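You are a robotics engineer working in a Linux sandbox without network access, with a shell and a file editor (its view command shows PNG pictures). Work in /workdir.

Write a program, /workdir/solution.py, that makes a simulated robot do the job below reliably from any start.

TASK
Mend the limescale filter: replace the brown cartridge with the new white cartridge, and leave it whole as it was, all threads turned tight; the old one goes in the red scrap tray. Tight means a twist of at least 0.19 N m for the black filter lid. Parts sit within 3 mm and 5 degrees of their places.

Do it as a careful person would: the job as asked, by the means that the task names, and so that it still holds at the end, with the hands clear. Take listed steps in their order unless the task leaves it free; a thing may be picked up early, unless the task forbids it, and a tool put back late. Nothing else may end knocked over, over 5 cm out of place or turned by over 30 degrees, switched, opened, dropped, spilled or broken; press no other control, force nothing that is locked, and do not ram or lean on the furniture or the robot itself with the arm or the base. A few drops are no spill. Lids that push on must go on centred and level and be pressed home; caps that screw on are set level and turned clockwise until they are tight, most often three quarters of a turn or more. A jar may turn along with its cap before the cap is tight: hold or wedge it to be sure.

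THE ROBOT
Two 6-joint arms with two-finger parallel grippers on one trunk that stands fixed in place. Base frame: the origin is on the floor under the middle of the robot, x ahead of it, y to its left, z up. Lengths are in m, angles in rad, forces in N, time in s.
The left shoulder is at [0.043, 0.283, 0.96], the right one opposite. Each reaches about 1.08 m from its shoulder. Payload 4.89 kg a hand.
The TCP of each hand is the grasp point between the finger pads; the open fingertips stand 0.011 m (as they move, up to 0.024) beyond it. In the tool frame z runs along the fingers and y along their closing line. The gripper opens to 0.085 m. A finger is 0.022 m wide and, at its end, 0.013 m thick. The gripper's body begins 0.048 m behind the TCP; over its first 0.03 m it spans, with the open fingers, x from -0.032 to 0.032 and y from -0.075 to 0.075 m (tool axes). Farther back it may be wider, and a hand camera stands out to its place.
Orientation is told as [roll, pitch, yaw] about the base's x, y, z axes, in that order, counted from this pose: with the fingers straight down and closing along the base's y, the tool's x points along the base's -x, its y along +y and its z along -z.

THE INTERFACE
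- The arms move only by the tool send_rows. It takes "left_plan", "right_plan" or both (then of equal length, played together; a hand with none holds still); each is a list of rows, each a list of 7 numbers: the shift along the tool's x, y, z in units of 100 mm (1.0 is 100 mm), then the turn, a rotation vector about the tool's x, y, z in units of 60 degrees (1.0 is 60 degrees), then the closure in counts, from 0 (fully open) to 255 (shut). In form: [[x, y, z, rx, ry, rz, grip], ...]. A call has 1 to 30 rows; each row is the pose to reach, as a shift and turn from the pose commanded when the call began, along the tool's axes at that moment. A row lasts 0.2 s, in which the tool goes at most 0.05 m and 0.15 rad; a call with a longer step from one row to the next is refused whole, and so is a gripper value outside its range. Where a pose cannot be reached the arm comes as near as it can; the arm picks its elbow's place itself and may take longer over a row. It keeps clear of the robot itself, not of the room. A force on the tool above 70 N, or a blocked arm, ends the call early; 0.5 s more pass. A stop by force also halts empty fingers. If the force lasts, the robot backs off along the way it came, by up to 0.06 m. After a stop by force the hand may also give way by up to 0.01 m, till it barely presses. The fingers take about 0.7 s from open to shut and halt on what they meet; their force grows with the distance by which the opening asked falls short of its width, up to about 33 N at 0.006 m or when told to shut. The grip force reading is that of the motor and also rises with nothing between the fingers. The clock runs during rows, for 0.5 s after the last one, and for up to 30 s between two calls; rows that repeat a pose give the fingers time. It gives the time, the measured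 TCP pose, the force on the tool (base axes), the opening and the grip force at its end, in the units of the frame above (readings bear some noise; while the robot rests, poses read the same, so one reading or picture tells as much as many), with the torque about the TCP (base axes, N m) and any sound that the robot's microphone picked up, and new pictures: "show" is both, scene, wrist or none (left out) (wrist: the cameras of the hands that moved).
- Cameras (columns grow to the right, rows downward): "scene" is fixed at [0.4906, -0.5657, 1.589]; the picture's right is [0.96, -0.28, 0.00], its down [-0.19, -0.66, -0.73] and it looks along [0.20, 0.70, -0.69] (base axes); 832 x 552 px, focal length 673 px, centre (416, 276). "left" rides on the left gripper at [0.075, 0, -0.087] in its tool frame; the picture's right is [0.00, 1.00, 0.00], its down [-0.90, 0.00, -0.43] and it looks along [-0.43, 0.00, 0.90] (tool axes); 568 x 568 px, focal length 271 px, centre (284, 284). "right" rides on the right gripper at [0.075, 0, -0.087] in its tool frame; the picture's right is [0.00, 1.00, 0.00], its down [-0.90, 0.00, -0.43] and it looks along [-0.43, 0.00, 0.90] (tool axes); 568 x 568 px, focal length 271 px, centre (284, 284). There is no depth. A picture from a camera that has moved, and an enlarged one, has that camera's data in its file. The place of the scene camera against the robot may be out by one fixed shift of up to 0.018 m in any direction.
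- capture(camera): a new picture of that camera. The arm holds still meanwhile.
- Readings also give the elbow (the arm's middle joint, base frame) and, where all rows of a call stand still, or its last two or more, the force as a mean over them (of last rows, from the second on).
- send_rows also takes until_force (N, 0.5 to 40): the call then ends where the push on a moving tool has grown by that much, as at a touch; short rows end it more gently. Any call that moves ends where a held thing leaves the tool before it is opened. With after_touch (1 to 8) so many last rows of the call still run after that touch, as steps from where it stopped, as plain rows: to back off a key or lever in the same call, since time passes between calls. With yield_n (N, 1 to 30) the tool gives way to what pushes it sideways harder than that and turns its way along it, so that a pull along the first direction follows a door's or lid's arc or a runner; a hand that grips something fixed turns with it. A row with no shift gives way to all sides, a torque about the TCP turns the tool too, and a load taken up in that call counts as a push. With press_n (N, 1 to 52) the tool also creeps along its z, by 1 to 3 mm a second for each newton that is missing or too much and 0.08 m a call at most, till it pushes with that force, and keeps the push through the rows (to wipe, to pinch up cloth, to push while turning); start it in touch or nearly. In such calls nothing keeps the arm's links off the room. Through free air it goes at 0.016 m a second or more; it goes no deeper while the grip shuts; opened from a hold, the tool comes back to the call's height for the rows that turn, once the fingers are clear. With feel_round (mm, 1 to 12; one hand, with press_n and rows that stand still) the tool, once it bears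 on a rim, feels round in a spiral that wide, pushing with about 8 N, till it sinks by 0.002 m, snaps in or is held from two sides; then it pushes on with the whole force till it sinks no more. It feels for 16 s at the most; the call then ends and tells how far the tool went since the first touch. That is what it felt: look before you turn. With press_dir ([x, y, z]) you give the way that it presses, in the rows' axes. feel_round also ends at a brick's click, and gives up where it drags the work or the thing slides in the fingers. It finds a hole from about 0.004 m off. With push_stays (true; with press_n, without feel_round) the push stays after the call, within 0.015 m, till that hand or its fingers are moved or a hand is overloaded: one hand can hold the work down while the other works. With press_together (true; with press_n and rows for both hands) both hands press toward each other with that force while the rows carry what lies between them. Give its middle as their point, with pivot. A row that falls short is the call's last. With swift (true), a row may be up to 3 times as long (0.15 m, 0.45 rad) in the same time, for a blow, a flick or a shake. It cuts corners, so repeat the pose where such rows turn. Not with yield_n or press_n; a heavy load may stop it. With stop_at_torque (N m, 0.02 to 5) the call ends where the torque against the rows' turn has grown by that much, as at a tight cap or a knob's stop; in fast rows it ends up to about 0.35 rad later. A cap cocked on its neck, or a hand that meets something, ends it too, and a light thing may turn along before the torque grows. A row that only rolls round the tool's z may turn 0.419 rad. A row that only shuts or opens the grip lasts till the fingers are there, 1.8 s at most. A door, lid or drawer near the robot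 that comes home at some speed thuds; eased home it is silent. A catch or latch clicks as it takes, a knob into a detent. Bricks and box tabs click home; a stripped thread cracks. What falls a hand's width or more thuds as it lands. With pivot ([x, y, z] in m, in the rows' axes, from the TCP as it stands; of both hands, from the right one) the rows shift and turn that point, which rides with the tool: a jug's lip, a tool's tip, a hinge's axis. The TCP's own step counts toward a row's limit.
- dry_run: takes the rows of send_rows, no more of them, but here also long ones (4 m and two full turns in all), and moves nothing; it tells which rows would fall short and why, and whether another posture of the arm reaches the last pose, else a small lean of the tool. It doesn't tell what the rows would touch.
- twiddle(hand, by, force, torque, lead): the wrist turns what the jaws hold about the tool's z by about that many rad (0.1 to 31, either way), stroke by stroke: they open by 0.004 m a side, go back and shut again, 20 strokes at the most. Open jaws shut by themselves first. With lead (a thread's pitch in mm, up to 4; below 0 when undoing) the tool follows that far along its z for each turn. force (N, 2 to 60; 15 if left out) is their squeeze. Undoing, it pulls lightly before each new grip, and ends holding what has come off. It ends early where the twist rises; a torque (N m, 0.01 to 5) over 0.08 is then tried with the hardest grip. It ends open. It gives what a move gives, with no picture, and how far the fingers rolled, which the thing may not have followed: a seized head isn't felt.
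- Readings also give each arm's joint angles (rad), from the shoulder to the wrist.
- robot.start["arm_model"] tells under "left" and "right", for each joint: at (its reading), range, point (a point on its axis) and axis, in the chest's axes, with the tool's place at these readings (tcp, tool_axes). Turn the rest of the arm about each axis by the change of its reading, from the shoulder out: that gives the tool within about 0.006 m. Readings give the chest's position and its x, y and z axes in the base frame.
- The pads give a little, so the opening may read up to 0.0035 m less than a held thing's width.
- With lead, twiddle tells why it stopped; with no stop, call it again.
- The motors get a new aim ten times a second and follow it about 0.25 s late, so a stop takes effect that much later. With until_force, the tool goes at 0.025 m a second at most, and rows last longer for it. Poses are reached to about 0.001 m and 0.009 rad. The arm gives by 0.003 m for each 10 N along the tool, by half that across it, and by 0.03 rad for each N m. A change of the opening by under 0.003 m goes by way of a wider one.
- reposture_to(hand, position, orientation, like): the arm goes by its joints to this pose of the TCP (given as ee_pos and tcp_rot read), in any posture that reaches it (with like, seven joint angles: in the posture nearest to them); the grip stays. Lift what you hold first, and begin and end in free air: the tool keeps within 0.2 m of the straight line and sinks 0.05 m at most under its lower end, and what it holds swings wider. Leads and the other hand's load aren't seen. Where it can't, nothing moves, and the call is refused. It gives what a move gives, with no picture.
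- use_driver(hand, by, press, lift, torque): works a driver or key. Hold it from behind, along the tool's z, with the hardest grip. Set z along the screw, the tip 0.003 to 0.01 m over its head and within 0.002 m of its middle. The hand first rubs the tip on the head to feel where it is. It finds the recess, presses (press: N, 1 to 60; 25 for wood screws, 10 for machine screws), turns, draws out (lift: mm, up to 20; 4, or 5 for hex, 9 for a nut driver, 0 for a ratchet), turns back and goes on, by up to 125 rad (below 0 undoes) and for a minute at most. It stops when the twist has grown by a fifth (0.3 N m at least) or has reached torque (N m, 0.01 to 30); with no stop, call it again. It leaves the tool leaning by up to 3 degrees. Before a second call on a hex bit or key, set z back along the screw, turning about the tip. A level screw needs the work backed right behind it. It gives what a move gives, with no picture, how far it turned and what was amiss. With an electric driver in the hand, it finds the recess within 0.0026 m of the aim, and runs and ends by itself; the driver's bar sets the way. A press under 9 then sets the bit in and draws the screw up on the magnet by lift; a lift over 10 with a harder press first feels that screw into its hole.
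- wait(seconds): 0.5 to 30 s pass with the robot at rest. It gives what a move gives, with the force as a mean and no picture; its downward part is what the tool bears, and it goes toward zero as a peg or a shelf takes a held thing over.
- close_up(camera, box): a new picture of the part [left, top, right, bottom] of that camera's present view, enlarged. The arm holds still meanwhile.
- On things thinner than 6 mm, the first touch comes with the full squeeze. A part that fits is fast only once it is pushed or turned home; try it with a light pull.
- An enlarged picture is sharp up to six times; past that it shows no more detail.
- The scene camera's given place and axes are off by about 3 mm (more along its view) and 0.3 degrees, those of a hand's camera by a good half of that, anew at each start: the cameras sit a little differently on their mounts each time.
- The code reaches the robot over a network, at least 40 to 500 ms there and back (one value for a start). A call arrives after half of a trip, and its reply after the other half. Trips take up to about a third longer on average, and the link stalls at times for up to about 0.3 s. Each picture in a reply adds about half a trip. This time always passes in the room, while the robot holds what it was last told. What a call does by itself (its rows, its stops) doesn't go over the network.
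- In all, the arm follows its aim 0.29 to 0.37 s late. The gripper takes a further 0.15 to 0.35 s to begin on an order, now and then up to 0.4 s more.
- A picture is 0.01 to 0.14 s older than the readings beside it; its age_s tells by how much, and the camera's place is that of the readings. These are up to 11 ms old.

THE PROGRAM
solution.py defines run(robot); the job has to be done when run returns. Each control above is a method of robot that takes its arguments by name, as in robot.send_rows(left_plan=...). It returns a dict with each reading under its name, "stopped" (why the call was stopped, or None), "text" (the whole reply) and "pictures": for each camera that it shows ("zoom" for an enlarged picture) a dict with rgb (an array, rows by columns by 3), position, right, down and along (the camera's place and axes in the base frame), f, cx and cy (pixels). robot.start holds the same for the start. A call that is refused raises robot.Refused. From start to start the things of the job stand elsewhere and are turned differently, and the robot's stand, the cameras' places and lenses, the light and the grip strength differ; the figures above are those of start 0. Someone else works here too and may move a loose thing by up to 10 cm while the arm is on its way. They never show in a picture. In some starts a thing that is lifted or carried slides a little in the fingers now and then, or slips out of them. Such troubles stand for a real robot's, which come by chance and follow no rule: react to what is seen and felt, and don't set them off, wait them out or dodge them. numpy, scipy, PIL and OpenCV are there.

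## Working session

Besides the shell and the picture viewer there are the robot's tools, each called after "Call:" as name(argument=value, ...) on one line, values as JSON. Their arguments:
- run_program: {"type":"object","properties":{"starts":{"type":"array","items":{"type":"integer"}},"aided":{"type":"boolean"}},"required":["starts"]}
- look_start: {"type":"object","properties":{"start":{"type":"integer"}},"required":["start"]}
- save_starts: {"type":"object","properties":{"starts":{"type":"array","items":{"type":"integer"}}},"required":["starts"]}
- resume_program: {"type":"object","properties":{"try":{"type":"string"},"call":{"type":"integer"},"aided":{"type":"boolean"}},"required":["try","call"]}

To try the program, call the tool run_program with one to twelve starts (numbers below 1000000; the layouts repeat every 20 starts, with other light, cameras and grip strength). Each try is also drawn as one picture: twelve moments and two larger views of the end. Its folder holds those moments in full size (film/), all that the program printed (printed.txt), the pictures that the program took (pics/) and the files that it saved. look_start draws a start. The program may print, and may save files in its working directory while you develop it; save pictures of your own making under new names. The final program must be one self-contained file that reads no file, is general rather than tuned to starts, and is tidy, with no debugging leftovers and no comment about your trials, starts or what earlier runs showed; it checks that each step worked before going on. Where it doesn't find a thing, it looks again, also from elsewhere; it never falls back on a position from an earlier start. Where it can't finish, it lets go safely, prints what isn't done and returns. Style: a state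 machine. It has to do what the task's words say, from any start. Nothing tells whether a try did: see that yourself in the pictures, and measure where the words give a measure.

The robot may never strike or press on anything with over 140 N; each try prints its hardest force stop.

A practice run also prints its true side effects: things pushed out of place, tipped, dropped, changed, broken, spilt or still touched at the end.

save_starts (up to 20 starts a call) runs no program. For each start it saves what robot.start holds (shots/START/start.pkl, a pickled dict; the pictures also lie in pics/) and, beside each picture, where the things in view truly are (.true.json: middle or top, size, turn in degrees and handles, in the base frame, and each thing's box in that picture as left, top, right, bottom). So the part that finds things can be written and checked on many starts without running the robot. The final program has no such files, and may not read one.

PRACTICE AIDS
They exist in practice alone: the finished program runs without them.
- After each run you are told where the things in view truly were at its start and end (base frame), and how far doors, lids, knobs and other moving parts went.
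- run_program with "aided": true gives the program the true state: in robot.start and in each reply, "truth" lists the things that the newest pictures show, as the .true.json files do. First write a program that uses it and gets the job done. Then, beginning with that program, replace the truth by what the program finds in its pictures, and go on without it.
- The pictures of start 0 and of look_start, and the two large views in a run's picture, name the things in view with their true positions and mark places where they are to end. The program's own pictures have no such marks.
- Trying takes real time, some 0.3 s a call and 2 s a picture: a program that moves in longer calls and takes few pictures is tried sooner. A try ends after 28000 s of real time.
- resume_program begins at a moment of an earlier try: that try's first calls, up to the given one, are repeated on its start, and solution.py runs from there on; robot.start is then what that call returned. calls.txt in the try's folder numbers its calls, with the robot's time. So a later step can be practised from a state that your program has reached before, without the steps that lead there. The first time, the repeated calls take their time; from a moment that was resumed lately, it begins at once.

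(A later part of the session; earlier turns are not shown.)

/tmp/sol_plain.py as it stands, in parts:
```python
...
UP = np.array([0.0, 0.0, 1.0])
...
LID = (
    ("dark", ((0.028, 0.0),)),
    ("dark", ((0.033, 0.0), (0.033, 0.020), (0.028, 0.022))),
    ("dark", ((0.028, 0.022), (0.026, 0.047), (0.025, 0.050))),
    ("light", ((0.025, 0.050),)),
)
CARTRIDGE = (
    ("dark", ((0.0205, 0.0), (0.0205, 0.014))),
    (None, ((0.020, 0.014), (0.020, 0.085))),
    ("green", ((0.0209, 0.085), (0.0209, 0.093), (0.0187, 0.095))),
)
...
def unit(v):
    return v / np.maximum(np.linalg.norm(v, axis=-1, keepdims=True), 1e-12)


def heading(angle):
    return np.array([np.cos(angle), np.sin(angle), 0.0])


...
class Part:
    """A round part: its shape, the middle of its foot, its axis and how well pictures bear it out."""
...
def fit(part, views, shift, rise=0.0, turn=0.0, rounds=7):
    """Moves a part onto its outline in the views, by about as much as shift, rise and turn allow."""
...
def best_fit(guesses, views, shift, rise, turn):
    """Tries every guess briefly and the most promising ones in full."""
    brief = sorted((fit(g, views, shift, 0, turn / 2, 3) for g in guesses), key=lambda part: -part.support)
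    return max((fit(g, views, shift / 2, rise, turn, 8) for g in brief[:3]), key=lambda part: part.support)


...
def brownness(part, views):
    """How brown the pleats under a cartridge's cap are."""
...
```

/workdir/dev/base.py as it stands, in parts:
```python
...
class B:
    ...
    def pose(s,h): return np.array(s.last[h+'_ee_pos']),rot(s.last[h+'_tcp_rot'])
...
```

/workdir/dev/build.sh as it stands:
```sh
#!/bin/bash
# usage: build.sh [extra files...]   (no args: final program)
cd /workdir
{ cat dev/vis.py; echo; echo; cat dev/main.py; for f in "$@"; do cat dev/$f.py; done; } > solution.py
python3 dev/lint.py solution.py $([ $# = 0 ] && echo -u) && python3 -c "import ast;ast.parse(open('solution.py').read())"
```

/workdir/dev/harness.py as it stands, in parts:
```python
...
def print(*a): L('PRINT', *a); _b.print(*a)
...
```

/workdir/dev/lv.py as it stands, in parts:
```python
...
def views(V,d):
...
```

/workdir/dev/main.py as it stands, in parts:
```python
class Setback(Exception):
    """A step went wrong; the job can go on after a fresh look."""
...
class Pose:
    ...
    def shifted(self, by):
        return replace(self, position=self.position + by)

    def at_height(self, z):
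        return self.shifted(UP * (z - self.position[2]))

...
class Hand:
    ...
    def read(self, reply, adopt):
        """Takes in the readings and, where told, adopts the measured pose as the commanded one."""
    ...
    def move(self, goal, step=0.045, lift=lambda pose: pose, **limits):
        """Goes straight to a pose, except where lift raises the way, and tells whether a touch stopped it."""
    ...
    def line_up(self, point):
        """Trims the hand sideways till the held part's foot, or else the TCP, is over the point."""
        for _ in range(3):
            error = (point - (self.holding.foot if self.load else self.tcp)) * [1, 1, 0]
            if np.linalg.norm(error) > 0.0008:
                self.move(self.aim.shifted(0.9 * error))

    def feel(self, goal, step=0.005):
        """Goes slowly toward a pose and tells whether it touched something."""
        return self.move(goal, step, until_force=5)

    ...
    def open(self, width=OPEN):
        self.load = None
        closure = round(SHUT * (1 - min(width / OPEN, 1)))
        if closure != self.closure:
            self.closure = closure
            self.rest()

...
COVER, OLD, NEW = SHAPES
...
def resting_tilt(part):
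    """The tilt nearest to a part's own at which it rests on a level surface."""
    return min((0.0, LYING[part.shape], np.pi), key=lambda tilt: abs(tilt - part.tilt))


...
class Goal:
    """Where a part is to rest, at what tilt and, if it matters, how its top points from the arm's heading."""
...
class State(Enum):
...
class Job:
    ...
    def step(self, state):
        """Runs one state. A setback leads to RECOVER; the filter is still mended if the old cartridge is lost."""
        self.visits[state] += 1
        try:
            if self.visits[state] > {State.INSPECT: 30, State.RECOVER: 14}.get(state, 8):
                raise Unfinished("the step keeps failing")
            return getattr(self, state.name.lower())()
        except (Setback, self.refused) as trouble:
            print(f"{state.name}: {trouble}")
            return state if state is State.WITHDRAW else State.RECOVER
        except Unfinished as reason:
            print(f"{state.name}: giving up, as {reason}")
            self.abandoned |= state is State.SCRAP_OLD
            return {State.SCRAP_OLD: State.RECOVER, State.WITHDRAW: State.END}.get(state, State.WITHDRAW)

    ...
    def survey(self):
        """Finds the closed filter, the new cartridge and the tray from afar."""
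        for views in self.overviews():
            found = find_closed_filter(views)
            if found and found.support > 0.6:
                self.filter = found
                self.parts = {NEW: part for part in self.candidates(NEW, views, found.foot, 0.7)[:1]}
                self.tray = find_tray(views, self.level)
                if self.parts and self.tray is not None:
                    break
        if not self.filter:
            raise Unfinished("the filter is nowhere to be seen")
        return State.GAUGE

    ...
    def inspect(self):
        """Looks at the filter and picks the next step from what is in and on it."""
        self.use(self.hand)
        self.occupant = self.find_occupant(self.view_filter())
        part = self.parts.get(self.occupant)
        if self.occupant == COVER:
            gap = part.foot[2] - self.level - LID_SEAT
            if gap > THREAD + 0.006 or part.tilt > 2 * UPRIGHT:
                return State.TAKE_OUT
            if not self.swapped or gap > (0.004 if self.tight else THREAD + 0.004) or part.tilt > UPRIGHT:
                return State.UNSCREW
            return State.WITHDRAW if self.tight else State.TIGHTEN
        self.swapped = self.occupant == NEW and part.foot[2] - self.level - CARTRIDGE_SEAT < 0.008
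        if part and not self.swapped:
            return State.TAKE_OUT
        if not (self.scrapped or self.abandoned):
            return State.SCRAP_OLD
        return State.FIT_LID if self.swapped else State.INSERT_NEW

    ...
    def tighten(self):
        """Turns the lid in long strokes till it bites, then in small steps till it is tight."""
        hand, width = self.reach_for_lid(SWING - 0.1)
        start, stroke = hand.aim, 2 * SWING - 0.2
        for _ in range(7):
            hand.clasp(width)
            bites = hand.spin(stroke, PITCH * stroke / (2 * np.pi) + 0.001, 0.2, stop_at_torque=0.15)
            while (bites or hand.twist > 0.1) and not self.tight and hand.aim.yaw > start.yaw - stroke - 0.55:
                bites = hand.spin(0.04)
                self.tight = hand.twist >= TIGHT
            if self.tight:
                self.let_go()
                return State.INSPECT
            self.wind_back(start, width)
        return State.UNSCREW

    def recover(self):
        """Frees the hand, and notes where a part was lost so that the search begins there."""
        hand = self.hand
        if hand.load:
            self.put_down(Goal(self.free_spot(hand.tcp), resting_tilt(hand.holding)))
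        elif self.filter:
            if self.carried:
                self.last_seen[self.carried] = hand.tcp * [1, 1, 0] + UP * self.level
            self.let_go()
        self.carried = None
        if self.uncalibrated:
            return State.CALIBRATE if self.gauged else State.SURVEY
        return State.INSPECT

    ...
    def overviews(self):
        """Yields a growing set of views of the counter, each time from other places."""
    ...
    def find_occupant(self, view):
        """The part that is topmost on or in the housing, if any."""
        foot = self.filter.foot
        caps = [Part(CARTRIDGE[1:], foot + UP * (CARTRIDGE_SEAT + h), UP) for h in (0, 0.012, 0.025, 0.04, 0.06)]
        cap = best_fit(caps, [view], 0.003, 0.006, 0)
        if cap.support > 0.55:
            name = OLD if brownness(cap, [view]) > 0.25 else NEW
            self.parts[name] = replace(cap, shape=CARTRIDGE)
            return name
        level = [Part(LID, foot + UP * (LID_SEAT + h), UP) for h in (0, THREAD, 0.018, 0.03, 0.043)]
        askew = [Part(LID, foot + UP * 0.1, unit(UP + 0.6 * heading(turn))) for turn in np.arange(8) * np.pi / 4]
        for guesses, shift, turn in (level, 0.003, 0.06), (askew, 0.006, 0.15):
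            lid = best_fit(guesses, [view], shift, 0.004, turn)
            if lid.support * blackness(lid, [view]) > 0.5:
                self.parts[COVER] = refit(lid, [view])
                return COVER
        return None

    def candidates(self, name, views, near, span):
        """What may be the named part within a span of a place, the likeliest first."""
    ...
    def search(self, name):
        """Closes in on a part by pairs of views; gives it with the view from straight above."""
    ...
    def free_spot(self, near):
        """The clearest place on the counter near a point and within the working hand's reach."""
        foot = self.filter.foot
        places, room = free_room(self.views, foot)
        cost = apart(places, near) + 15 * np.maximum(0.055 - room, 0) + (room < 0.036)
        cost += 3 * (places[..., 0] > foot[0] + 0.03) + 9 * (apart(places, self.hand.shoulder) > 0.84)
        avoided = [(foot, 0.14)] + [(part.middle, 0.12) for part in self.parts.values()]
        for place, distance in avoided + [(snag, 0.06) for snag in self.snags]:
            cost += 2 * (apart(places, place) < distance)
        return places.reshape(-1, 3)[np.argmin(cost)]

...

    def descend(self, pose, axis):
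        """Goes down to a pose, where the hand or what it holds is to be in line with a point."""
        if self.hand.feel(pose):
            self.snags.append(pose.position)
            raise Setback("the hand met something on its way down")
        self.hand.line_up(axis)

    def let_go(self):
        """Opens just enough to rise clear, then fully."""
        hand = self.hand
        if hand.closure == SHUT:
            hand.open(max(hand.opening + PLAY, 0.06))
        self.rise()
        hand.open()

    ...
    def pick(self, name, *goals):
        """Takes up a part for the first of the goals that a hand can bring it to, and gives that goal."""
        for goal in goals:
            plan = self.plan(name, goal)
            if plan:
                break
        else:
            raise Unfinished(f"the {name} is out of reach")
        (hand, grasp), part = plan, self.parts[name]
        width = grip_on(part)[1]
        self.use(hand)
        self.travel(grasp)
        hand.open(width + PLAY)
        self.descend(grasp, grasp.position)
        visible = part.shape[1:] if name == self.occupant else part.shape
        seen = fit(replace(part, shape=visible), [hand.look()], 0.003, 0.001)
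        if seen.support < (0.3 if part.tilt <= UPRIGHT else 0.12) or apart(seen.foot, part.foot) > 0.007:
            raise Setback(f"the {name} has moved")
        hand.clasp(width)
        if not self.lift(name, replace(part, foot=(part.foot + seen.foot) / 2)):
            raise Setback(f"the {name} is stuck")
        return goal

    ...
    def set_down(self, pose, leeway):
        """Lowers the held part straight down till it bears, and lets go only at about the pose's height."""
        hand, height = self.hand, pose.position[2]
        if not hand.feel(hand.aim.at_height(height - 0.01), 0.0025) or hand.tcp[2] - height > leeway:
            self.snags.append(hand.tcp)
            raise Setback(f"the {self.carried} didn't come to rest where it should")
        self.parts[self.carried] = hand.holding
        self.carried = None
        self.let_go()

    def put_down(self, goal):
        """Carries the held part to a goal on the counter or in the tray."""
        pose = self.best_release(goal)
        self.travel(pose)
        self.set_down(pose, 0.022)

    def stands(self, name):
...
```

```bash
cd /workdir; cat dev/harness.py dev/inject.py dev/sh.sh
```

```text
# ---------------- dev harness ----------------
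import time as _time, traceback as _tb, builtins as _b
_log = open('log.txt', 'w'); _W = {}; _T = [0.0]
np.set_printoptions(precision=4, suppress=True, linewidth=250)
def L(*a): _b.print(*a, file=_log, flush=True)
def print(*a): L('PRINT', *a); _b.print(*a)
_SN = {HOUSING: 'empty', LOADED: 'loaded', CLOSED: 'closed', LOOSE: 'loose', LID: 'lid', CARTRIDGE: 'cart', CARTRIDGE[1:]: 'cap', HELD_CARTRIDGE: 'cap', HOUSING[:2]: 'body', LID[1:]: 'lidtop'}
def _P(p):
    if p is None: return 'None'
    n = _SN.get(p.shape, '?'); s = '%s foot %s tilt %.2f hd %.2f sup %.2f' % (n, p.foot, p.tilt, np.arctan2(p.axis[1], p.axis[0]), p.support)
    names = {'lid': ['black filter lid'], 'cart': ['white cartridge', 'brown cartridge'], 'cap': ['white cartridge', 'brown cartridge']}.get(n, ['limescale filter housing'])
    es = [(p.middle if n in ('lid', 'cart', 'cap') else p.foot + UP * 0.047) - _W[k]['centre'] for k in names if k in _W]
    if es: s += ' ERR %s' % np.round(min(es, key=np.linalg.norm) * 1e3, 1)
    return s
def _truth(o):
    t = [x for x in o.get('truth', []) if 'centre' in x and any(k in x['name'] for k in ('cartridge', 'housing', 'filter lid', 'scrap'))]
    ch = [x for x in t if x['name'] not in _W or np.abs(np.subtract(_W[x['name']]['centre'], x['centre'])).max() > 0.0005 or _W[x['name']]['tilt'] != x['tilt']]
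    for x in t: _W[x['name']] = x
    if ch: L('       T', [(x['name'][:5], x['centre'], x['yaw'], x['tilt']) for x in ch])
class _R:
    def __init__(s, r): s.r = r; s.start = r.start; s.Refused = r.Refused; s.n = 0; _truth(r.start)
    def send_rows(s, **k):
        o = s.r.send_rows(**k); h = 'left' if 'left_plan' in k else 'right'; s.n += 1; _T[0] = o['time_s']
        rows = k[h + '_plan']
        L('    #%d %s t%.0f n%d g%d' % (s.n, h[0], o['time_s'], len(rows), rows[-1][6]), o[h + '_ee_pos'], o[h + '_tcp_rot'], 'F', o.get(h + '_mean force', o[h + '_ft_force']), 'Mz', o[h + '_moment'][2], 'w', o[h + '_grip_width'], 'q', o[h + '_joint angles'][3::3], 'PIC' if o.get('pictures') else '', 'STOP ' + o['stopped'][:90] if o['stopped'] else '', *[l for l in o['text'].split('\n') if 'sound' in l or 'hear' in l])
        _truth(o); return o
def _show(x):
    if isinstance(x, Part): return _P(x)
    if isinstance(x, Pose): return 'Pose(%s %.2f %.2f)' % (x.position, x.yaw, x.lean)
    if isinstance(x, Goal): return 'Goal(%s %.2f %s)' % (x.place, x.tilt, x.pointing)
    if isinstance(x, Hand): return x.side
    if isinstance(x, (tuple, list)): return '[' + ', '.join(_show(y) for y in x) + ']'
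    if isinstance(x, View): return 'view'
    return str(x).replace('\n', '')
def _wrap(cls, name, after=None):
    f = getattr(cls, name)
    def g(s, *a, **k):
        if name == 'step': L('==', a[0].name, 't%.0f' % _T[0])
        t = _time.process_time(); r = f(s, *a, **k)
        if name != 'step': L('  %s%s -> %s' % (name, _show(a), _show(r)), after(s) if after else '', '(%.1fs)' % (_time.process_time() - t))
        return r
    setattr(cls, name, g)
for _n in ('step', 'examine', 'candidates', 'plan', 'best_release', 'free_spot', 'tray_middle'): _wrap(Job, _n)
_wrap(Job, 'view_filter', lambda s: _P(s.filter)); _wrap(Job, 'gauge', lambda s: s.level); _wrap(Job, 'survey', lambda s: _P(s.filter))
_wrap(Job, 'calibrate', lambda s: (s.hand.mount - [0.075, 0, -0.087]) * 1e3)
_wrap(Job, 'find_occupant', lambda s: [_P(p) for p in s.parts.values() if apart(p.foot, s.filter.foot) < 0.03]); _wrap(Hand, 'contact')
_wrap(Job, 'search'); _wrap(Job, 'lift', lambda s: 'load %s' % (s.hand.load and s.hand.load.foot))
_fit = fit
def fit(*a, **k):
    import sys
    p = _fit(*a, **k); who = sys._getframe(1).f_code.co_name
    if who in ('pick', 'bring_over_housing', 'reach_for_lid'): L('  fit in', who, _P(p), 'moved', np.round((p.foot - a[0].foot) * 1e3, 1))
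    return p
_run = run
def run(robot):
    try: _run(_R(robot))
    except Exception: L(_tb.format_exc()); _b.print(_tb.format_exc()[-900:])
    _b.print('t %.0f' % _T[0])
_move = Hand.move
def _mv(s, *a, **k):
    r = _move(s, *a, **k)
    if not r: L('       e', np.round((s.tcp - s.aim.position) * 1e3, 1), np.round(Rotation.from_matrix(s.axes @ s.aim_axes.T).as_rotvec() * 1e3))
    return r
Hand.move = _mv
_br = brownness
def brownness(*a):
    import sys
    r = _br(*a); L('  brownness %.2f' % r, sys._getframe(1).f_code.co_name, np.round(a[0].middle, 3)); return r


# ---------------- dev fault injection: drops ----------------
_J = {}
_init = Job.__init__
def _ji(s, robot):
    _init(s, robot); _J['job'] = s
    _J['dice'] = np.random.default_rng(int(np.asarray(robot.start['pictures']['scene']['rgb'], np.int64).sum()) % 100000)
    _J['left'] = {OLD: 1, NEW: 1, COVER: 1}
Job.__init__ = _ji
_send = _R.send_rows
def _inj(s, **k):
    job = _J['job']; hand = job.hand; key = hand.side + '_plan'
    if hand.load and key in k and 'until_force' not in k and _J['left'].get(job.carried):
        rows = k[key]
        if np.hypot(*(hand.aim_axes @ rows[-1][:3])[:2]) > 0.7 and (job.carried != COVER or _J['dice'].random() < 0.5):
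            _J['left'][job.carried] -= 1
            at = int(_J['dice'].integers(0, max(1, len(rows) - 4)))
            g = int(255 * (1 - (hand.opening + 0.008) / 0.085))
            L('  INJECT drop', job.carried, 'row', at, 'of', len(rows), 'near', hand.tcp + hand.aim_axes @ rows[min(at + 1, len(rows) - 1)][:3] * 0.1)
            _send(s, **{key: [r[:6] + [g] if i >= at else r for i, r in enumerate(rows)]}, show='none')
            o = _send(s, **{key: [[0, 0, 0, 0, 0, 0, 255]]}, show='scene')
            o['stopped'] = 'the held thing left the tool'
            return o
    return _send(s, **k)
_R.send_rows = _inj
#!/bin/bash
# usage: sh.sh rundir from-regex nlines
cut -c1-${4:-200} runs/$1/log.txt | grep -v '^       e' | awk '!/^    #/ || /STOP/' | sed 's/stopped in row//; s/the force on the tool.*/FORCE/' | sed -n "/$2/,\$p" | head -$3
```

```bash
cd /workdir; dev/sh.sh 016_start68 "TAKE_OUT" 45 230; ls runs/016_start68/pics | head -40; grep -h "^  search" runs/01[3-6]*/log.txt | sed 's/(.*s)//' | awk '{print $1,$2,$3,$4,$5, $(NF-8),$(NF-7),$(NF-6),$(NF-5)}' | head -5
```

```text
== TAKE_OUT t153
  tray_middle[] -> [0.7809 0.2366 0.8441]  (0.0s)
  plan[brown cartridge, Goal([0.7809 0.2366 0.8441] 0.00 None)] -> [left, Pose([ 0.8307 -0.0368  0.9629] -0.38 0.20)]  (0.3s)
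  fit in pick cap foot [ 0.8343 -0.0382  0.8646] tilt 0.00 hd 0.00 sup 0.80 ERR [ 1.3 -1.2  0.1] moved [ 1.7 -0.6 -1.5]
       T [('brown', [0.833, -0.037, 0.913], -65.0, 0)]
       T [('brown', [0.833, -0.037, 0.942], -65.0, 1)]
       T [('brown', [0.834, -0.036, 1.007], -65.0, 1)]
  lift[brown cartridge, cart foot [ 0.8334 -0.0379  0.8653] tilt 0.00 hd 0.00 sup 0.89 ERR [ -0.6  -1.9 -94.2]] -> True load [ 0.0175 -0.      0.0967] (0.0s)
  best_release[Goal([0.7809 0.2366 0.8441] 0.00 None)] -> Pose([0.7784 0.2368 0.9424] -0.07 0.20)  (0.0s)
  INJECT drop brown cartridge row 0 of 17 near [0.8252 0.0005 1.0581]
       T [('brown', [0.831, -0.06, 0.966], -61.0, 40)]
PRINT TAKE_OUT: the part slipped out of the fingers
== RECOVER t183
== INSPECT t188
       T [('brown', [0.831, -0.061, 0.966], -61.0, 40)]
  view_filter[] -> view empty foot [ 0.8328 -0.0379  0.8401] tilt 0.00 hd 0.00 sup 0.52 ERR [-0.2 -0.9  0.1] (0.7s)
  find_occupant[view] -> None [] (0.7s)
== SCRAP_OLD t192
       T [('brown', [0.831, -0.061, 0.967], -61.0, 40)]
  candidates[brown cartridge, [view, view], [0.7778 0.2354 0.8401], 0.17] -> []  (0.0s)
  brownness 0.09 candidates [ 0.686 -0.149  0.89 ]
  candidates[brown cartridge, [view, view], [ 0.8328 -0.0379  0.8401], 0.6] -> []  (1.7s)
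  brownness 0.09 candidates [ 0.686 -0.149  0.89 ]
  candidates[brown cartridge, [view, view, view, view], [ 0.8328 -0.0379  0.8401], 0.6] -> []  (3.1s)
  brownness 0.08 candidates [ 0.687 -0.148  0.888]
  candidates[brown cartridge, [view, view, view, view, view, view], [ 0.8328 -0.0379  0.8401], 0.6] -> []  (8.7s)
  candidates[brown cartridge, [view, view], [0.8628 0.0821 0.8401], 0.17] -> []  (0.0s)
  brownness 0.14 candidates [ 0.688 -0.149  0.89 ]
  brownness -0.01 candidates [ 0.834 -0.086  0.957]
  candidates[brown cartridge, [view, view], [ 0.8628 -0.1579  0.8401], 0.17] -> []  (1.0s)
PRINT SCRAP_OLD: giving up, as the brown cartridge is nowhere to be seen
== RECOVER t267
== INSPECT t267
  view_filter[] -> view empty foot [ 0.833  -0.0369  0.8401] tilt 0.00 hd 0.00 sup 0.55 ERR [-0.   0.1  0.1] (0.6s)
  find_occupant[view] -> None [] (0.8s)
== INSERT_NEW t273
  examine[white cartridge] -> [cart foot [ 0.6856 -0.1487  0.8415] tilt 0.00 hd 0.00 sup 0.73 ERR [-1.4 -0.7  2. ], view]  (0.1s)
  plan[white cartridge, Goal([ 0.833  -0.0369  0.8651] 0.00 None)] -> [right, Pose([ 0.6846 -0.1489  0.9384] 0.21 0.10)]  (0.4s)
  fit in pick cart foot [ 0.6857 -0.1482  0.841 ] tilt 0.00 hd 0.00 sup 0.63 ERR [-1.3 -0.2  1.5] moved [ 0.1  0.6 -0.5]
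       T [('white', [0.687, -0.148, 0.888], 74.0, 0)]
       T [('white', [0.687, -0.149, 0.917], 74.0, 0)]
  lift[white cartridge, cart foot [ 0.6856 -0.1484  0.8412] tilt 0.00 hd 0.00 sup 0.73 ERR [ -1.4   0.6 -28.3]] -> True load [0.0091 0.     0.0971] (0.0s)
  best_release[Goal([ 0.833  -0.0369  0.8651] 0.00 None)] -> Pose([ 0.8325 -0.0371  0.9626] 0.30 0.10)  (0.0s)
  INJECT drop white cartridge row 5 of 13 near [ 0.7748 -0.0812  1.0566]
       T [('white', [0.703, -0.116, 0.861], 115.0, 90)]
000_left.json
000_left.png
000_right.json
000_right.png
000_scene.json
000_scene.png
002_right.json
002_right.png
005_left.json
005_left.png
009_right.json
009_right.png
018_right.json
018_right.png
023_left.json
023_left.png
026_left.json
026_left.png
030_right.json
030_right.png
033_right.json
033_right.png
036_right.json
036_right.png
040_right.json
040_right.png
078_right.json
078_right.png
085_left.json
085_left.png
092_scene.json
092_scene.png
097_left.json
097_left.png
100_left.json
100_left.png
102_left.json
102_left.png
105_left.json
105_left.png
search[black lid] -> [lid foot 0.00 sup 0.91 ERR
search[brown cartridge] -> [cart foot hd -1.93 sup 0.50
search[white cartridge] -> [cart foot -1.85 sup 0.79 ERR
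search[brown cartridge] -> [cart foot 0.00 sup 0.80 ERR
search[white cartridge] -> [cart foot 0.00 sup 0.65 ERR
```

```bash
cd /workdir; grep -H "^  search" runs/01[0-6]*/log.txt | sed -E 's/runs.//; s/.log.txt://; s/foot \[[^]]*\]//' | cut -c1-150 | sort -t' ' -k3,3 | awk '{print}' | grep lid | head -50
```

```text
015_start71  search[black lid] -> [lid  tilt 0.00 hd 0.00 sup 0.91 ERR [ 0.7 -0.5  0.1], view]  (7.0s)
016_start49  search[black lid] -> [lid  tilt 0.00 hd 0.00 sup 0.90 ERR [-0.2 -0.3 -0.9], view]  (3.2s)
016_start54  search[black lid] -> [lid  tilt 3.04 hd 1.91 sup 0.80 ERR [ 0.1  0.6 -2.2], view]  (3.4s)
016_start54  search[black lid] -> [lid  tilt 3.11 hd 3.10 sup 0.75 ERR [ 0.3 -1.9 -1.7], view]  (3.4s)
016_start55  search[black lid] -> [lid  tilt 1.73 hd -2.55 sup 0.92 ERR [-0.6 -0.1 -1.3], view]  (3.1s)
016_start55  search[black lid] -> [lid  tilt 3.12 hd 2.99 sup 0.80 ERR [ 1.  -0.8 -2. ], view]  (3.3s)
016_start58  search[black lid] -> [lid  tilt 0.00 hd 0.00 sup 0.91 ERR [-0.4  0.3  1.7], view]  (3.1s)
016_start58  search[black lid] -> [lid  tilt 1.55 hd 0.83 sup 0.65 ERR [-0.2 -0.1 -1.4], view]  (6.6s)
016_start60  search[black lid] -> [lid  tilt 0.00 hd 0.00 sup 0.90 ERR [-0.6 -0.4  0.1], view]  (3.4s)
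016_start64  search[black lid] -> [lid  tilt 0.48 hd -1.15 sup 0.59 ERR [ 523.6 1120.3  836.7], view]  (9.4s)
```

View /workdir/runs/016_start68/pics/097_left.png

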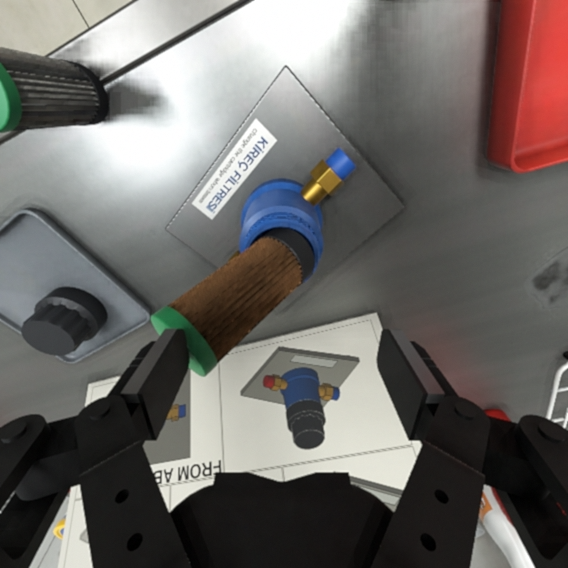

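```bash
cd /workdir; grep -H "candidates\[black lid" runs/01[0-6]*/log.txt | grep "0.17\]" | sed -E 's/runs.//; s/.log.txt://; s/foot \[[^]]*\]//g; s/candidates\[black lid, \[view, view\], \[[^]]*\], 0.17\]//' | cut -c1-200; cat runs/016_start68/pics/097_left.json | head -40; grep -n "#9[5-8] " runs/016_start68/log.txt; cat dev/data.py | head -40
```

```text
011_start40   -> [lid  tilt 1.88 hd 2.11 sup 0.70 ERR [-3.   2.6  4.1]]  (3.0s)
011_start41   -> []  (3.7s)
011_start41   -> []  (3.7s)
011_start50   -> [lid  tilt 2.75 hd 0.27 sup 0.93 ERR [ 0.1 -0.4 -3. ]]  (3.4s)
011_start51   -> [lid  tilt 3.08 hd -2.32 sup 0.87 ERR [-1.8 -1.  -2.1], lid  tilt 2.00 hd -1.53 sup 0.63 ERR [  1.  -15.7  11.4]]  (3.4s)
012_start47   -> [lid  tilt 0.03 hd 2.55 sup 0.71 ERR [ 0.8 -0.3  0.9]]  (3.3s)
013_start40   -> [lid  tilt 1.67 hd 1.68 sup 0.62 ERR [ 0.7 -5.3  5.7]]  (3.1s)
013_start40   -> [lid  tilt 0.00 hd -2.06 sup 0.72 ERR [0.2 0.3 0.5]]  (3.6s)
013_start41   -> [lid  tilt 0.02 hd -2.94 sup 0.49 ERR [ 0.6 -0.5  0.9]]  (3.6s)
013_start44   -> [lid  tilt 0.02 hd 2.67 sup 0.89 ERR [ 0.5  0.  -0.2]]  (3.4s)
013_start44   -> [lid  tilt 0.01 hd -2.83 sup 0.90 ERR [-0.4  0.  -1.2]]  (2.9s)
013_start48   -> [lid  tilt 1.71 hd -0.71 sup 0.47 ERR [ 11.8 -21.3  -2.5]]  (3.0s)
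013_start48   -> [lid  tilt 1.77 hd 0.59 sup 0.91 ERR [-1.2  0.2 -0.3], lid  tilt 3.02 hd -2.64 sup 0.48 ERR [-3.6 -3.3 -5. ]]  (3.0s)
013_start50   -> [lid  tilt 1.79 hd -0.57 sup 0.73 ERR [-0.3 -0.1 -0.5], lid  tilt 1.70 hd -0.54 sup 0.68 ERR [ 15.9 -16.5  -3.7]]  (3.3s)
013_start51   -> []  (3.9s)
013_start51   -> [lid  tilt 3.11 hd 1.81 sup 0.58 ERR [ 0.3 -1.8 -1.3]]  (3.6s)
013_start52   -> []  (3.1s)
013_start52   -> [lid  tilt 2.87 hd 1.52 sup 0.77 ERR [-0.2 -1.8 -3.1]]  (3.3s)
014_start55   -> [lid  tilt 0.02 hd -0.39 sup 0.93 ERR [-1.2  0.   0.7]]  (3.3s)
014_start55   -> [lid  tilt 0.01 hd -1.41 sup 0.87 ERR [-0.7 -0.  -1. ]]  (3.7s)
015_start71   -> [lid  tilt 0.01 hd 2.11 sup 0.94 ERR [ 0.6 -0.5  0.1]]  (3.5s)
015_start71   -> [lid  tilt 0.03 hd 1.57 sup 0.53 ERR [ 0.8 -0.7  0.1]]  (3.2s)
016_start47   -> []  (3.2s)
016_start47   -> []  (3.1s)
016_start47   -> []  (3.3s)
016_start49   -> [lid  tilt 0.01 hd -1.77 sup 0.89 ERR [-0.1 -0.2 -0.4]]  (3.0s)
016_start54   -> [lid  tilt 3.10 hd -2.89 sup 0.75 ERR [ 0.1 -2.1 -1.6]]  (3.2s)
016_start54   -> [lid  tilt 3.05 hd 1.93 sup 0.80 ERR [ 0.1  0.3 -1.6]]  (3.2s)
016_start55   -> [lid  tilt 3.12 hd 2.86 sup 0.80 ERR [ 0.7 -0.8 -1.6]]  (3.1s)
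016_start55   -> [lid  tilt 1.74 hd -2.54 sup 0.91 ERR [-0.7 -0.1 -0.7]]  (2.9s)
016_start58   -> [lid  tilt 0.02 hd 3.10 sup 0.90 ERR [-0.5  0.3  1.5]]  (2.9s)
016_start58   -> [lid  tilt 1.64 hd -2.30 sup 0.49 ERR [ 2.7 -5.9 -0.5]]  (3.1s)
016_start58   -> [lid  tilt 1.56 hd 0.82 sup 0.65 ERR [ 0.1  0.1 -3. ]]  (3.3s)
016_start59   -> []  (3.1s)
016_start59   -> []  (3.5s)
016_start59   -> []  (3.0s)
016_start60   -> [lid  tilt 0.03 hd -1.41 sup 0.89 ERR [-0.9 -0.3  0.1]]  (3.2s)
016_start64   -> []  (3.1s)
016_start64   -> [lid  tilt 0.42 hd -1.20 sup 0.48 ERR [ 523.2 1120.1  840.1]]  (2.9s)
016_start64   -> []  (3.4s)
016_start64   -> []  (3.1s)
016_start64   -> []  (3.2s)
016_start64   -> []  (3.0s)
{"position": [0.7548, -0.0043, 1.1012], "right": [0.3695, 0.9292, 0.0011], "down": [0.78, -0.3108, 0.5431], "along": [0.5051, -0.1998, -0.8396], "f": 271.1, "cx": 284.0, "cy": 284.0, "age_s": 0.03}203:    #95 r t261 n14 g0 [0.8613, -0.1567, 1.0233] [-0.003, 0.007, 0.153] F [0.18, -0.01, 0.16] Mz -0.02 w 0.0851 q [0.461, 0.005]  
205:    #96 r t262 n1 g0 [0.8613, -0.1567, 1.0233] [-0.003, 0.007, 0.153] F [-0.22, -0.1, 0.19] Mz 0.0 w 0.0851 q [0.461, 0.005] PIC 
206:    #97 r t266 n17 g0 [0.8631, -0.1586, 1.0242] [0.002, -0.003, 1.955] F [-0.28, -0.16, -0.13] Mz 0.03 w 0.0851 q [0.459, -1.801]  
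208:    #98 r t267 n1 g0 [0.8631, -0.1586, 1.0242] [0.002, -0.003, 1.955] F [0.04, -0.07, 0.17] Mz -0.01 w 0.0851 q [0.459, -1.799] PIC 
import pickle,glob,json,numpy as np
from PIL import Image
def load(d):
    """records: dict(tag, world, cam, pic, hands, file)"""
    L=pickle.load(open(d+'/truth.pkl','rb'))
    js=[(f,json.load(open(f))) for f in sorted(glob.glob(d+'/pics/*.json')) if 'true' not in f]
    out=[];used=set()
    for tag,w,cams,hands in L:
        for c,p in cams.items():
            for f,j in js:
                if f in used or not f.endswith(c+'.json'): continue
                if 'position' in j and np.allclose(j['position'],p['position'],atol=2e-4) and abs(j['cx']-p['cx'])<0.6:
                    used.add(f); pic=dict(p)
                    hand=c if c in('left','right') else None
                    if c=='zoom': hand=min(hands,key=lambda h:np.linalg.norm(np.array(hands[h][0])-p['position']))
                    out.append(dict(tag=tag,world=w,cam=c,hand=hand,pic=pic,hands=hands,file=f[:-5]+'.png',start=d.split('start')[-1])); break
    return out
def pic(r):
    p=dict(r['pic']); p['rgb']=np.array(Image.open(r['file']).convert('RGB')); return p
def all7(): return [load(d) for d in sorted(glob.glob('runs/007_*'))]
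```

```bash
cd /workdir; cat dev/lv.py; cp dev/main.py dev/main_v6.bak; cp dev/vis.py dev/vis_v6.bak; grep -n "find_occupant" -B6 runs/016_start68/log.txt | grep -E "PIC|find_occ|view_filter" | cut -c1-200
```

```text
"""views of a harness run, rebuilt from log.txt and pics"""
import re,glob,json,ast,numpy as np
from PIL import Image
def views(V,d):
    fs=[f for f in sorted(glob.glob(d+'/pics/*.png')) if not f.split('/')[-1].startswith('000')]
    L=open(d+'/log.txt').read().split('\n'); W={}; out=[]; mount={'l':np.zeros(3),'r':np.zeros(3)}; st=''; h='r'
    for i,l in enumerate(L):
        if l.startswith('=='): st=l.split()[1]
        if l.startswith('       T'):
            for n,c,y,t in ast.literal_eval(l[9:]): W[n]=(np.array(c),y,t)
        if l.startswith('  calibrate['): mount[h]=np.array(re.search(r"\[([-0-9. e]+)\]",l).group(1).split(),float)/1e3
        m=re.match(r'    #(\d+) (\w) t\d+ n\d+ g(\d+) (\[.*?\]) (\[.*?\]) .* w ([\d.e-]+) ',l)
        if m: h=m.group(2)
        if m and ' PIC' in l:
            if L[i+1].startswith('       T'):
                for n,c,y,t in ast.literal_eval(L[i+1][9:]): W[n]=(np.array(c),y,t)
            f=fs[len(out)]; p=json.load(open(f[:-4]+'.json')); p['rgb']=np.array(Image.open(f).convert('RGB'))
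            tcp=np.array(json.loads(m.group(4))); ax=V.tool_axes(json.loads(m.group(5)))
            v=V.View(p,tcp,ax,float(m.group(6)),np.array([0.075,0,-0.087])+mount[h])
            nxt=[x for x in L[i+1:i+4] if not x.startswith('       T')][0]
            out.append(dict(view=v,file=f,state=st,call=int(m.group(1)),hand=h,grip=int(m.group(3)),tcp=tcp,axes=ax,W=dict(W),next=nxt,w=float(m.group(6))))
    return out
56-    #26 r t72 n1 g0 [0.8322, -0.0378, 1.0245] [0.0, 0.0, 0.302] F [0.02, 0.24, 0.15] Mz -0.01 w 0.0848 q [0.232, 0.002] PIC 
57-  view_filter[] -> view closed foot [ 0.8324 -0.0378  0.8401] tilt 0.00 hd 0.00 sup 0.87 ERR [-0.6 -0.8  0.1] (0.6s)
58:  find_occupant[view] -> black lid ['lid foot [ 0.8324 -0.0372  0.9164] tilt 0.00 hd 0.00 sup 0.87 ERR [-0.6 -0.2 -0.6]'] (0.4s)
113-    #56 r t153 n1 g0 [0.833, -0.0381, 1.0262] [0.004, 0.002, 0.3] F [0.08, -0.12, 0.33] Mz -0.01 w 0.0847 q [0.211, 0.002] PIC 
115-  view_filter[] -> view loaded foot [ 0.8333 -0.0372  0.8401] tilt 0.00 hd 0.00 sup 0.82 ERR [ 0.3 -0.2  0.1] (0.6s)
116:  brownness 0.43 find_occupant [ 0.833 -0.038  0.914]
117:  find_occupant[view] -> brown cartridge ['cart foot [ 0.8326 -0.0375  0.8661] tilt 0.00 hd 0.00 sup 0.89 ERR [-0.4 -0.5  1.6]'] (0.1s)
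156-    #72 l t192 n1 g0 [0.8338, -0.0361, 1.0249] [0.004, -0.13, -0.379] F [-0.13, -0.16, 0.36] Mz -0.01 w 0.0853 q [0.216, 0.005] PIC 
157-  view_filter[] -> view empty foot [ 0.8328 -0.0379  0.8401] tilt 0.00 hd 0.00 sup 0.52 ERR [-0.2 -0.9  0.1] (0.7s)
158:  find_occupant[view] -> None [] (0.7s)
217-    #100 r t273 n1 g0 [0.8323, -0.0372, 1.0239] [-0.002, 0.0, 0.307] F [0.11, 0.26, -0.18] Mz -0.01 w 0.0851 q [0.237, -0.003] PIC 
218-  view_filter[] -> view empty foot [ 0.833  -0.0369  0.8401] tilt 0.00 hd 0.00 sup 0.55 ERR [-0.   0.1  0.1] (0.6s)
219:  find_occupant[view] -> None [] (0.8s)
251-    #114 r t303 n1 g0 [0.8321, -0.037, 1.0258] [0.0, -0.003, 0.307] F [0.08, 0.26, 0.2] Mz 0.01 w 0.0851 q [0.237, -0.002] PIC 
252-  view_filter[] -> view empty foot [ 0.8329 -0.0371  0.8401] tilt 0.00 hd 0.00 sup 0.54 ERR [-0.1 -0.1  0.1] (0.5s)
253:  find_occupant[view] -> None [] (0.6s)
370-    #154 l t415 n1 g0 [0.8326, -0.0384, 1.0255] [0.019, -0.133, -0.414] F [0.17, -0.09, -0.09] Mz -0.01 w 0.085 q [0.223, -0.024] PIC 
371-  view_filter[] -> view empty foot [ 0.8329 -0.038   0.8401] tilt 0.00 hd 0.00 sup 0.76 ERR [-0.1 -1.   0.1] (0.7s)
372:  find_occupant[view] -> None [] (0.6s)
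439-    #181 r t474 n1 g0 [0.8329, -0.0381, 1.0247] [-0.002, 0.003, 0.298] F [0.21, -0.06, -0.01] Mz -0.03 w 0.0851 q [0.209, 0.003] PIC 
440-  view_filter[] -> view loaded foot [ 0.8329 -0.0375  0.8401] tilt 0.00 hd 0.00 sup 0.76 ERR [-0.1 -0.5  0.1] (0.6s)
441:  brownness 0.06 find_occupant [ 0.833 -0.038  0.913]
442:  find_occupant[view] -> white cartridge ['cart foot [ 0.8327 -0.0381  0.8651] tilt 0.00 hd 0.00 sup 0.83 ERR [-0.3 -0.1  0.6]'] (0.1s)
491-    #201 r t519 n1 g0 [0.8324, -0.0381, 1.0253] [-0.002, -0.002, 0.298] F [-0.3, -0.19, -0.2] Mz 0.02 w 0.0852 q [0.239, 0.005] PIC 
492-  view_filter[] -> view loose foot [ 0.8324 -0.0379  0.8401] tilt 0.00 hd 0.00 sup 0.82 ERR [-0.6 -0.9  0.1] (0.5s)
493:  find_occupant[view] -> black lid ['cart foot [ 0.8327 -0.0381  0.8651] tilt 0.00 hd 0.00 sup 0.83 ERR [-0.3 -0.1  0.6]', 'lid foot [ 0.8323 -0.0377  0.9248] tilt 0.00 hd 0.00 sup 0.81 ERR [-0.7 
529-    #226 r t595 n1 g0 [0.8322, -0.0385, 1.0259] [0.003, 0.0, 0.304] F [0.03, -0.23, 0.04] Mz 0.01 w 0.0855 q [0.23, -0.002] PIC 
530-  view_filter[] -> view closed foot [ 0.8324 -0.0371  0.8401] tilt 0.00 hd 0.00 sup 0.85 ERR [-0.6 -0.1  0.1] (0.6s)
531:  find_occupant[view] -> black lid ['cart foot [ 0.8327 -0.0381  0.8651] tilt 0.00 hd 0.00 sup 0.83 ERR [-0.3 -0.1  0.6]', 'lid foot [ 0.8318 -0.0372  0.9182] tilt 0.00 hd 0.00 sup 0.85 ERR [-1.2 
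```

```bash
cd /workdir; cat > dev/t10.py <<'E'
import sys,glob,re,time,numpy as np
sys.path.insert(0,'dev'); import vis as V, lv
np.set_printoptions(precision=3,suppress=True)
res=[]
for d in sorted(glob.glob('runs/016_start*')+glob.glob('runs/015_start*')):
    for r in lv.views(V,d):
        if r['state']!='INSPECT' or 'view_filter' not in r['next'] or 'empty' not in r['next']: continue
        foot=np.array(re.search(r'foot \[([^]]*)\]',r['next']).group(1).split(),float)
        slants=[V.unit(V.UP+0.6*V.heading(t)) for t in np.arange(8)*np.pi/4]
        t=time.process_time()
        p=V.best_fit([V.Part(V.CARTRIDGE,foot+V.UP*0.09,a) for a in slants],[r['view']],0.006,0.004,0.15)
        res.append((p.support,d,r['call'],p.middle,round(p.tilt,2),round(V.brownness(p,[r['view']]),2),r['W'].get('brown'),round(time.process_time()-t,1)))
res.sort(key=lambda x:-x[0]); print(len(res))
for x in res[:10]: print(x)
E
python3 dev/t10.py
```

```text
57
(np.float64(0.7982690767808394), 'runs/016_start68', 100, array([ 0.83 , -0.062,  0.966]), np.float64(0.71), np.float32(0.51), (array([ 0.831, -0.061,  0.967]), -61.0, 40), 0.2)
(np.float64(0.7971704059176975), 'runs/016_start68', 114, array([ 0.829, -0.062,  0.966]), np.float64(0.71), np.float32(0.5), (array([ 0.831, -0.061,  0.967]), -61.0, 40), 0.2)
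(np.float64(0.7396003623413884), 'runs/016_start68', 72, array([ 0.828, -0.061,  0.968]), np.float64(0.72), np.float32(0.5), (array([ 0.831, -0.061,  0.966]), -61.0, 40), 0.2)
(np.float64(0.5551493582891531), 'runs/016_start56', 127, array([ 0.798, -0.01 ,  0.97 ]), np.float64(0.56), np.float32(0.07), (array([0.748, 0.26 , 0.891]), -81.0, 0), 0.3)
(np.float64(0.5523088574409485), 'runs/016_start54', 69, array([ 0.829, -0.105,  0.974]), np.float64(0.62), np.float32(-0.03), (array([0.865, 0.071, 0.891]), -77.0, 0), 0.2)
(np.float64(0.5476154285032495), 'runs/016_start56', 167, array([ 0.797, -0.01 ,  0.97 ]), np.float64(0.56), np.float32(0.07), (array([0.748, 0.26 , 0.891]), -81.0, 0), 0.3)
(np.float64(0.5458995320048987), 'runs/016_start54', 90, array([ 0.828, -0.109,  0.971]), np.float64(0.54), np.float32(0.05), (array([0.865, 0.071, 0.891]), -77.0, 0), 0.2)
(np.float64(0.5420150535051212), 'runs/016_start49', 112, array([ 0.813, -0.025,  0.972]), np.float64(0.51), np.float32(0.12), (array([0.785, 0.293, 0.864]), -114.0, 90), 0.2)
(np.float64(0.5393188254458278), 'runs/016_start56', 111, array([ 0.796, -0.01 ,  0.97 ]), np.float64(0.53), np.float32(0.07), (array([0.748, 0.26 , 0.891]), -81.0, 0), 0.3)
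(np.float64(0.5387335376041692), 'runs/016_start54', 117, array([ 0.828, -0.107,  0.971]), np.float64(0.5), np.float32(0.05), (array([0.865, 0.071, 0.891]), -77.0, 0), 0.2)
```

```bash
cd /workdir; sed -i 's/        res.append((p.support,/        p.support=min(p.support,V.fit(V.replace(p,shape=V.CARTRIDGE[1:]),[r["view"]],0.001,rounds=1).support)\n        res.append((p.support,/' dev/t10.py; python3 dev/t10.py | cut -c1-150; sed -e 's/V.Part(V.CARTRIDGE,foot/V.Part(V.CARTRIDGE[1:],foot/' -e '/p.support=min/d' dev/t10.py > dev/t11.py; python3 dev/t11.py | cut -c1-150
```

```text
57
(np.float64(0.7982690767808394), 'runs/016_start68', 100, array([ 0.83 , -0.062,  0.966]), np.float64(0.71), np.float32(0.51), (array([ 0.831, -0.061,
(np.float64(0.7971704059176975), 'runs/016_start68', 114, array([ 0.829, -0.062,  0.966]), np.float64(0.71), np.float32(0.5), (array([ 0.831, -0.061, 
(np.float64(0.5580927231732536), 'runs/016_start68', 72, array([ 0.828, -0.061,  0.968]), np.float64(0.72), np.float32(0.5), (array([ 0.831, -0.061,  
(np.float64(0.19214391708374023), 'runs/016_start55', 69, array([ 0.733, -0.04 ,  0.969]), np.float64(0.52), np.float32(-0.58), (array([0.755, 0.06 , 
(np.float64(0.19109489367558405), 'runs/015_start75', 77, array([ 0.733, -0.04 ,  0.971]), np.float64(0.52), np.float32(-0.63), (array([0.776, 0.208, 
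(np.float64(0.18819544865534857), 'runs/016_start55', 93, array([ 0.733, -0.04 ,  0.97 ]), np.float64(0.51), np.float32(-0.58), (array([0.778, 0.206, 
(np.float64(0.17848747747915764), 'runs/015_start70', 75, array([ 0.786, -0.086,  0.968]), np.float64(0.45), np.float32(-0.68), (array([0.735, 0.188, 
(np.float64(0.1422180246423792), 'runs/016_start64', 95, array([ 0.869, -0.118,  0.969]), np.float64(0.42), np.float32(-0.58), (array([0.373, 0.025, 0
(np.float64(0.13307864058251476), 'runs/016_start56', 94, array([0.795, 0.022, 0.965]), np.float64(0.57), np.float32(0.11), (array([0.748, 0.26 , 0.89
(np.float64(0.12070300028874324), 'runs/016_start57', 74, array([0.766, 0.024, 0.976]), np.float64(0.61), np.float32(0.13), (array([0.774, 0.261, 0.86
57
(np.float64(0.8618492885952083), 'runs/016_start68', 114, array([ 0.829, -0.061,  0.967]), np.float64(0.73), np.float32(0.5), (array([ 0.831, -0.061, 
(np.float64(0.8560607875634103), 'runs/016_start68', 100, array([ 0.829, -0.061,  0.967]), np.float64(0.73), np.float32(0.51), (array([ 0.831, -0.061,
(np.float64(0.54735008688534), 'runs/016_start68', 72, array([ 0.83 , -0.063,  0.966]), np.float64(0.71), np.float32(0.5), (array([ 0.831, -0.061,  0.
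(np.float64(0.49285287568063446), 'runs/016_start47', 71, array([0.723, 0.053, 0.969]), np.float64(0.69), np.float32(0.01), (array([0.736, 0.098, 0.90
(np.float64(0.47440364956855774), 'runs/016_start55', 69, array([0.742, 0.014, 0.97 ]), np.float64(0.72), np.float32(0.11), (array([0.755, 0.06 , 0.90
(np.float64(0.37175247572126435), 'runs/016_start47', 112, array([ 0.741, -0.004,  0.968]), np.float64(0.73), np.float32(-0.03), (array([0.718, 0.24 ,
(np.float64(0.24922586977481842), 'runs/016_start54', 117, array([ 0.806, -0.088,  0.969]), np.float64(0.49), np.float32(-0.64), (array([0.865, 0.071,
(np.float64(0.24562440978156197), 'runs/016_start54', 69, array([ 0.806, -0.06 ,  0.972]), np.float64(0.59), np.float32(-0.57), (array([0.865, 0.071, 
(np.float64(0.23964145448472765), 'runs/016_start54', 75, array([ 0.807, -0.06 ,  0.973]), np.float64(0.62), np.float32(-0.54), (array([0.865, 0.071, 
(np.float64(0.2369428603879867), 'runs/016_start64', 110, array([ 0.858, -0.089,  0.972]), np.float64(0.47), np.float32(-0.58), (array([0.373, 0.025, 
```

```bash
cd /workdir; python3 - <<'E'
p='dev/main.py'; s=open(p).read()
def R(a,b):
    global s
    assert s.count(a)==1,(s.count(a),a); s=s.replace(a,b)
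R("""{State.INSPECT: 30, State.RECOVER: 14}.get(state, 8)""","""{State.INSPECT: 40, State.RECOVER: 20}.get(state, 12)""")
R("""            return State.WITHDRAW if self.tight else State.TIGHTEN
""","""            if not self.tight:
                return State.TIGHTEN
            return State.WITHDRAW if self.scrapped or self.abandoned else State.SCRAP_OLD
""")
R("""            if self.tight:
                self.let_go()
                return State.INSPECT
""","""            if self.tight:
                self.abandoned = False
                self.let_go()
                return State.INSPECT
""")
R("""self.put_down(Goal(self.free_spot(hand.tcp), resting_tilt(hand.holding)))""","""self.put_down(Goal(self.free_spot(hand.tcp), resting_tilt(hand.holding)), 0.06)""")
R("""        cap = best_fit(caps, [view], 0.003, 0.006, 0)
        if cap.support > 0.55:
""","""        cap = best_fit(caps, [view], 0.003, 0.006, 0)
        slants = [unit(UP + 0.6 * heading(turn)) for turn in np.arange(8) * np.pi / 4]
        perched = best_fit([Part(CARTRIDGE, foot + UP * 0.09, axis) for axis in slants], [view], 0.006, 0.004, 0.15)
        if cap.support <= 0.55 and perched.support > 0.65:
            cap = fit(replace(perched, shape=CARTRIDGE[1:]), [view], 0.001)
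        if cap.support > 0.55:
""")
R("""        askew = [Part(LID, foot + UP * 0.1, unit(UP + 0.6 * heading(turn))) for turn in np.arange(8) * np.pi / 4]
""","""        askew = [Part(LID, foot + UP * 0.1, axis) for axis in slants]
""")
R("""        for views in self.overviews():
            yield from (part.middle for part in self.candidates(name, views, self.filter.foot, 0.6)[:3])
""","""        span = 0.45 if name == COVER else 0.6
        for views in self.overviews():
            yield from (part.middle for part in self.candidates(name, views, self.filter.foot, span)[:3])
""")
R("""15 * np.maximum(0.055 - room, 0) + (room < 0.036)
""","""15 * np.maximum(0.055 - room, 0) + (room < 0.036) + 5 * (room < 0.02)
""")
R("""    def descend(self, pose, axis):
        \"\"\"Goes down to a pose, where the hand or what it holds is to be in line with a point.\"\"\"
        if self.hand.feel(pose):
            self.snags.append(pose.position)
            raise Setback("the hand met something on its way down")
        self.hand.line_up(axis)
""","""    def descend(self, pose, axis, leeway=0.0):
        \"\"\"Goes down to a pose, or to a touch within the leeway of it, and lines up with a point.\"\"\"
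        hand = self.hand
        if hand.feel(pose):
            if hand.tcp[2] - pose.position[2] > leeway:
                self.snags.append(pose.position)
                raise Setback("the hand met something on its way down")
            hand.move(hand.aim.shifted(UP * 0.0015))
        hand.line_up(axis)
""")
R("""        self.descend(grasp, grasp.position)
""","""        self.descend(grasp, grasp.position, 0.006)
""")
R("""hand.aim.at_height(height - 0.01), 0.0025) or""","""hand.aim.at_height(height - leeway), 0.0025) or""")
R("""    def put_down(self, goal):
""","""    def put_down(self, goal, leeway=0.022):
""")
R("""        self.set_down(pose, 0.022)
""","""        self.set_down(pose, leeway)
""")
open(p,'w').write(s)
E
dev/build.sh harness inject; awk 'length>120' dev/main.py; dev/sh.sh 016_start56 "INJECT" 70 200 | grep -E "PRINT|plan|STOP|==" | head -40
```

```text
lint done
PRINT UNSCREW: the part slipped out of the fingers
== RECOVER t148
== INSPECT t154
== TAKE_OUT t158
  plan[brown cartridge, Goal([0.7453 0.2623 0.844 ] 0.00 None)] -> [left, Pose([0.7837 0.0047 0.9631] -0.36 0.00)]  (0.1s)
PRINT TAKE_OUT: the part slipped out of the fingers
== RECOVER t186
== INSPECT t191
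== SCRAP_OLD t196
  plan[brown cartridge, Goal([0.7465 0.2584 0.844 ] 0.00 None)] -> [left, Pose([0.7626 0.1287 0.9388] -0.22 0.00)]  (0.1s)
    #87 l t246 n16 g255 [0.7475, 0.2587, 0.9428] [0.005, -0.003, -0.042] F [0.0, 0.9, 1.0] Mz 0.01 w 0.0403 q [1.367, 0.0]  STOP  11 (left hand): FORCE
== SCRAP_OLD t252
== INSPECT t255
== INSERT_NEW t259
  plan[white cartridge, Goal([0.784  0.0047 0.865 ] 0.00 None)] -> [right, Pose([ 0.687  -0.2713  0.9438] 0.02 0.00)]  (0.3s)
PRINT INSERT_NEW: the part slipped out of the fingers
== RECOVER t294
== INSPECT t297
== INSERT_NEW t300
```

```bash
cd /workdir; ls -d runs/016*
```

```text
runs/016_start45
runs/016_start47
runs/016_start49
runs/016_start54
runs/016_start55
runs/016_start56
runs/016_start57
runs/016_start58
runs/016_start59
runs/016_start60
runs/016_start64
runs/016_start68
```

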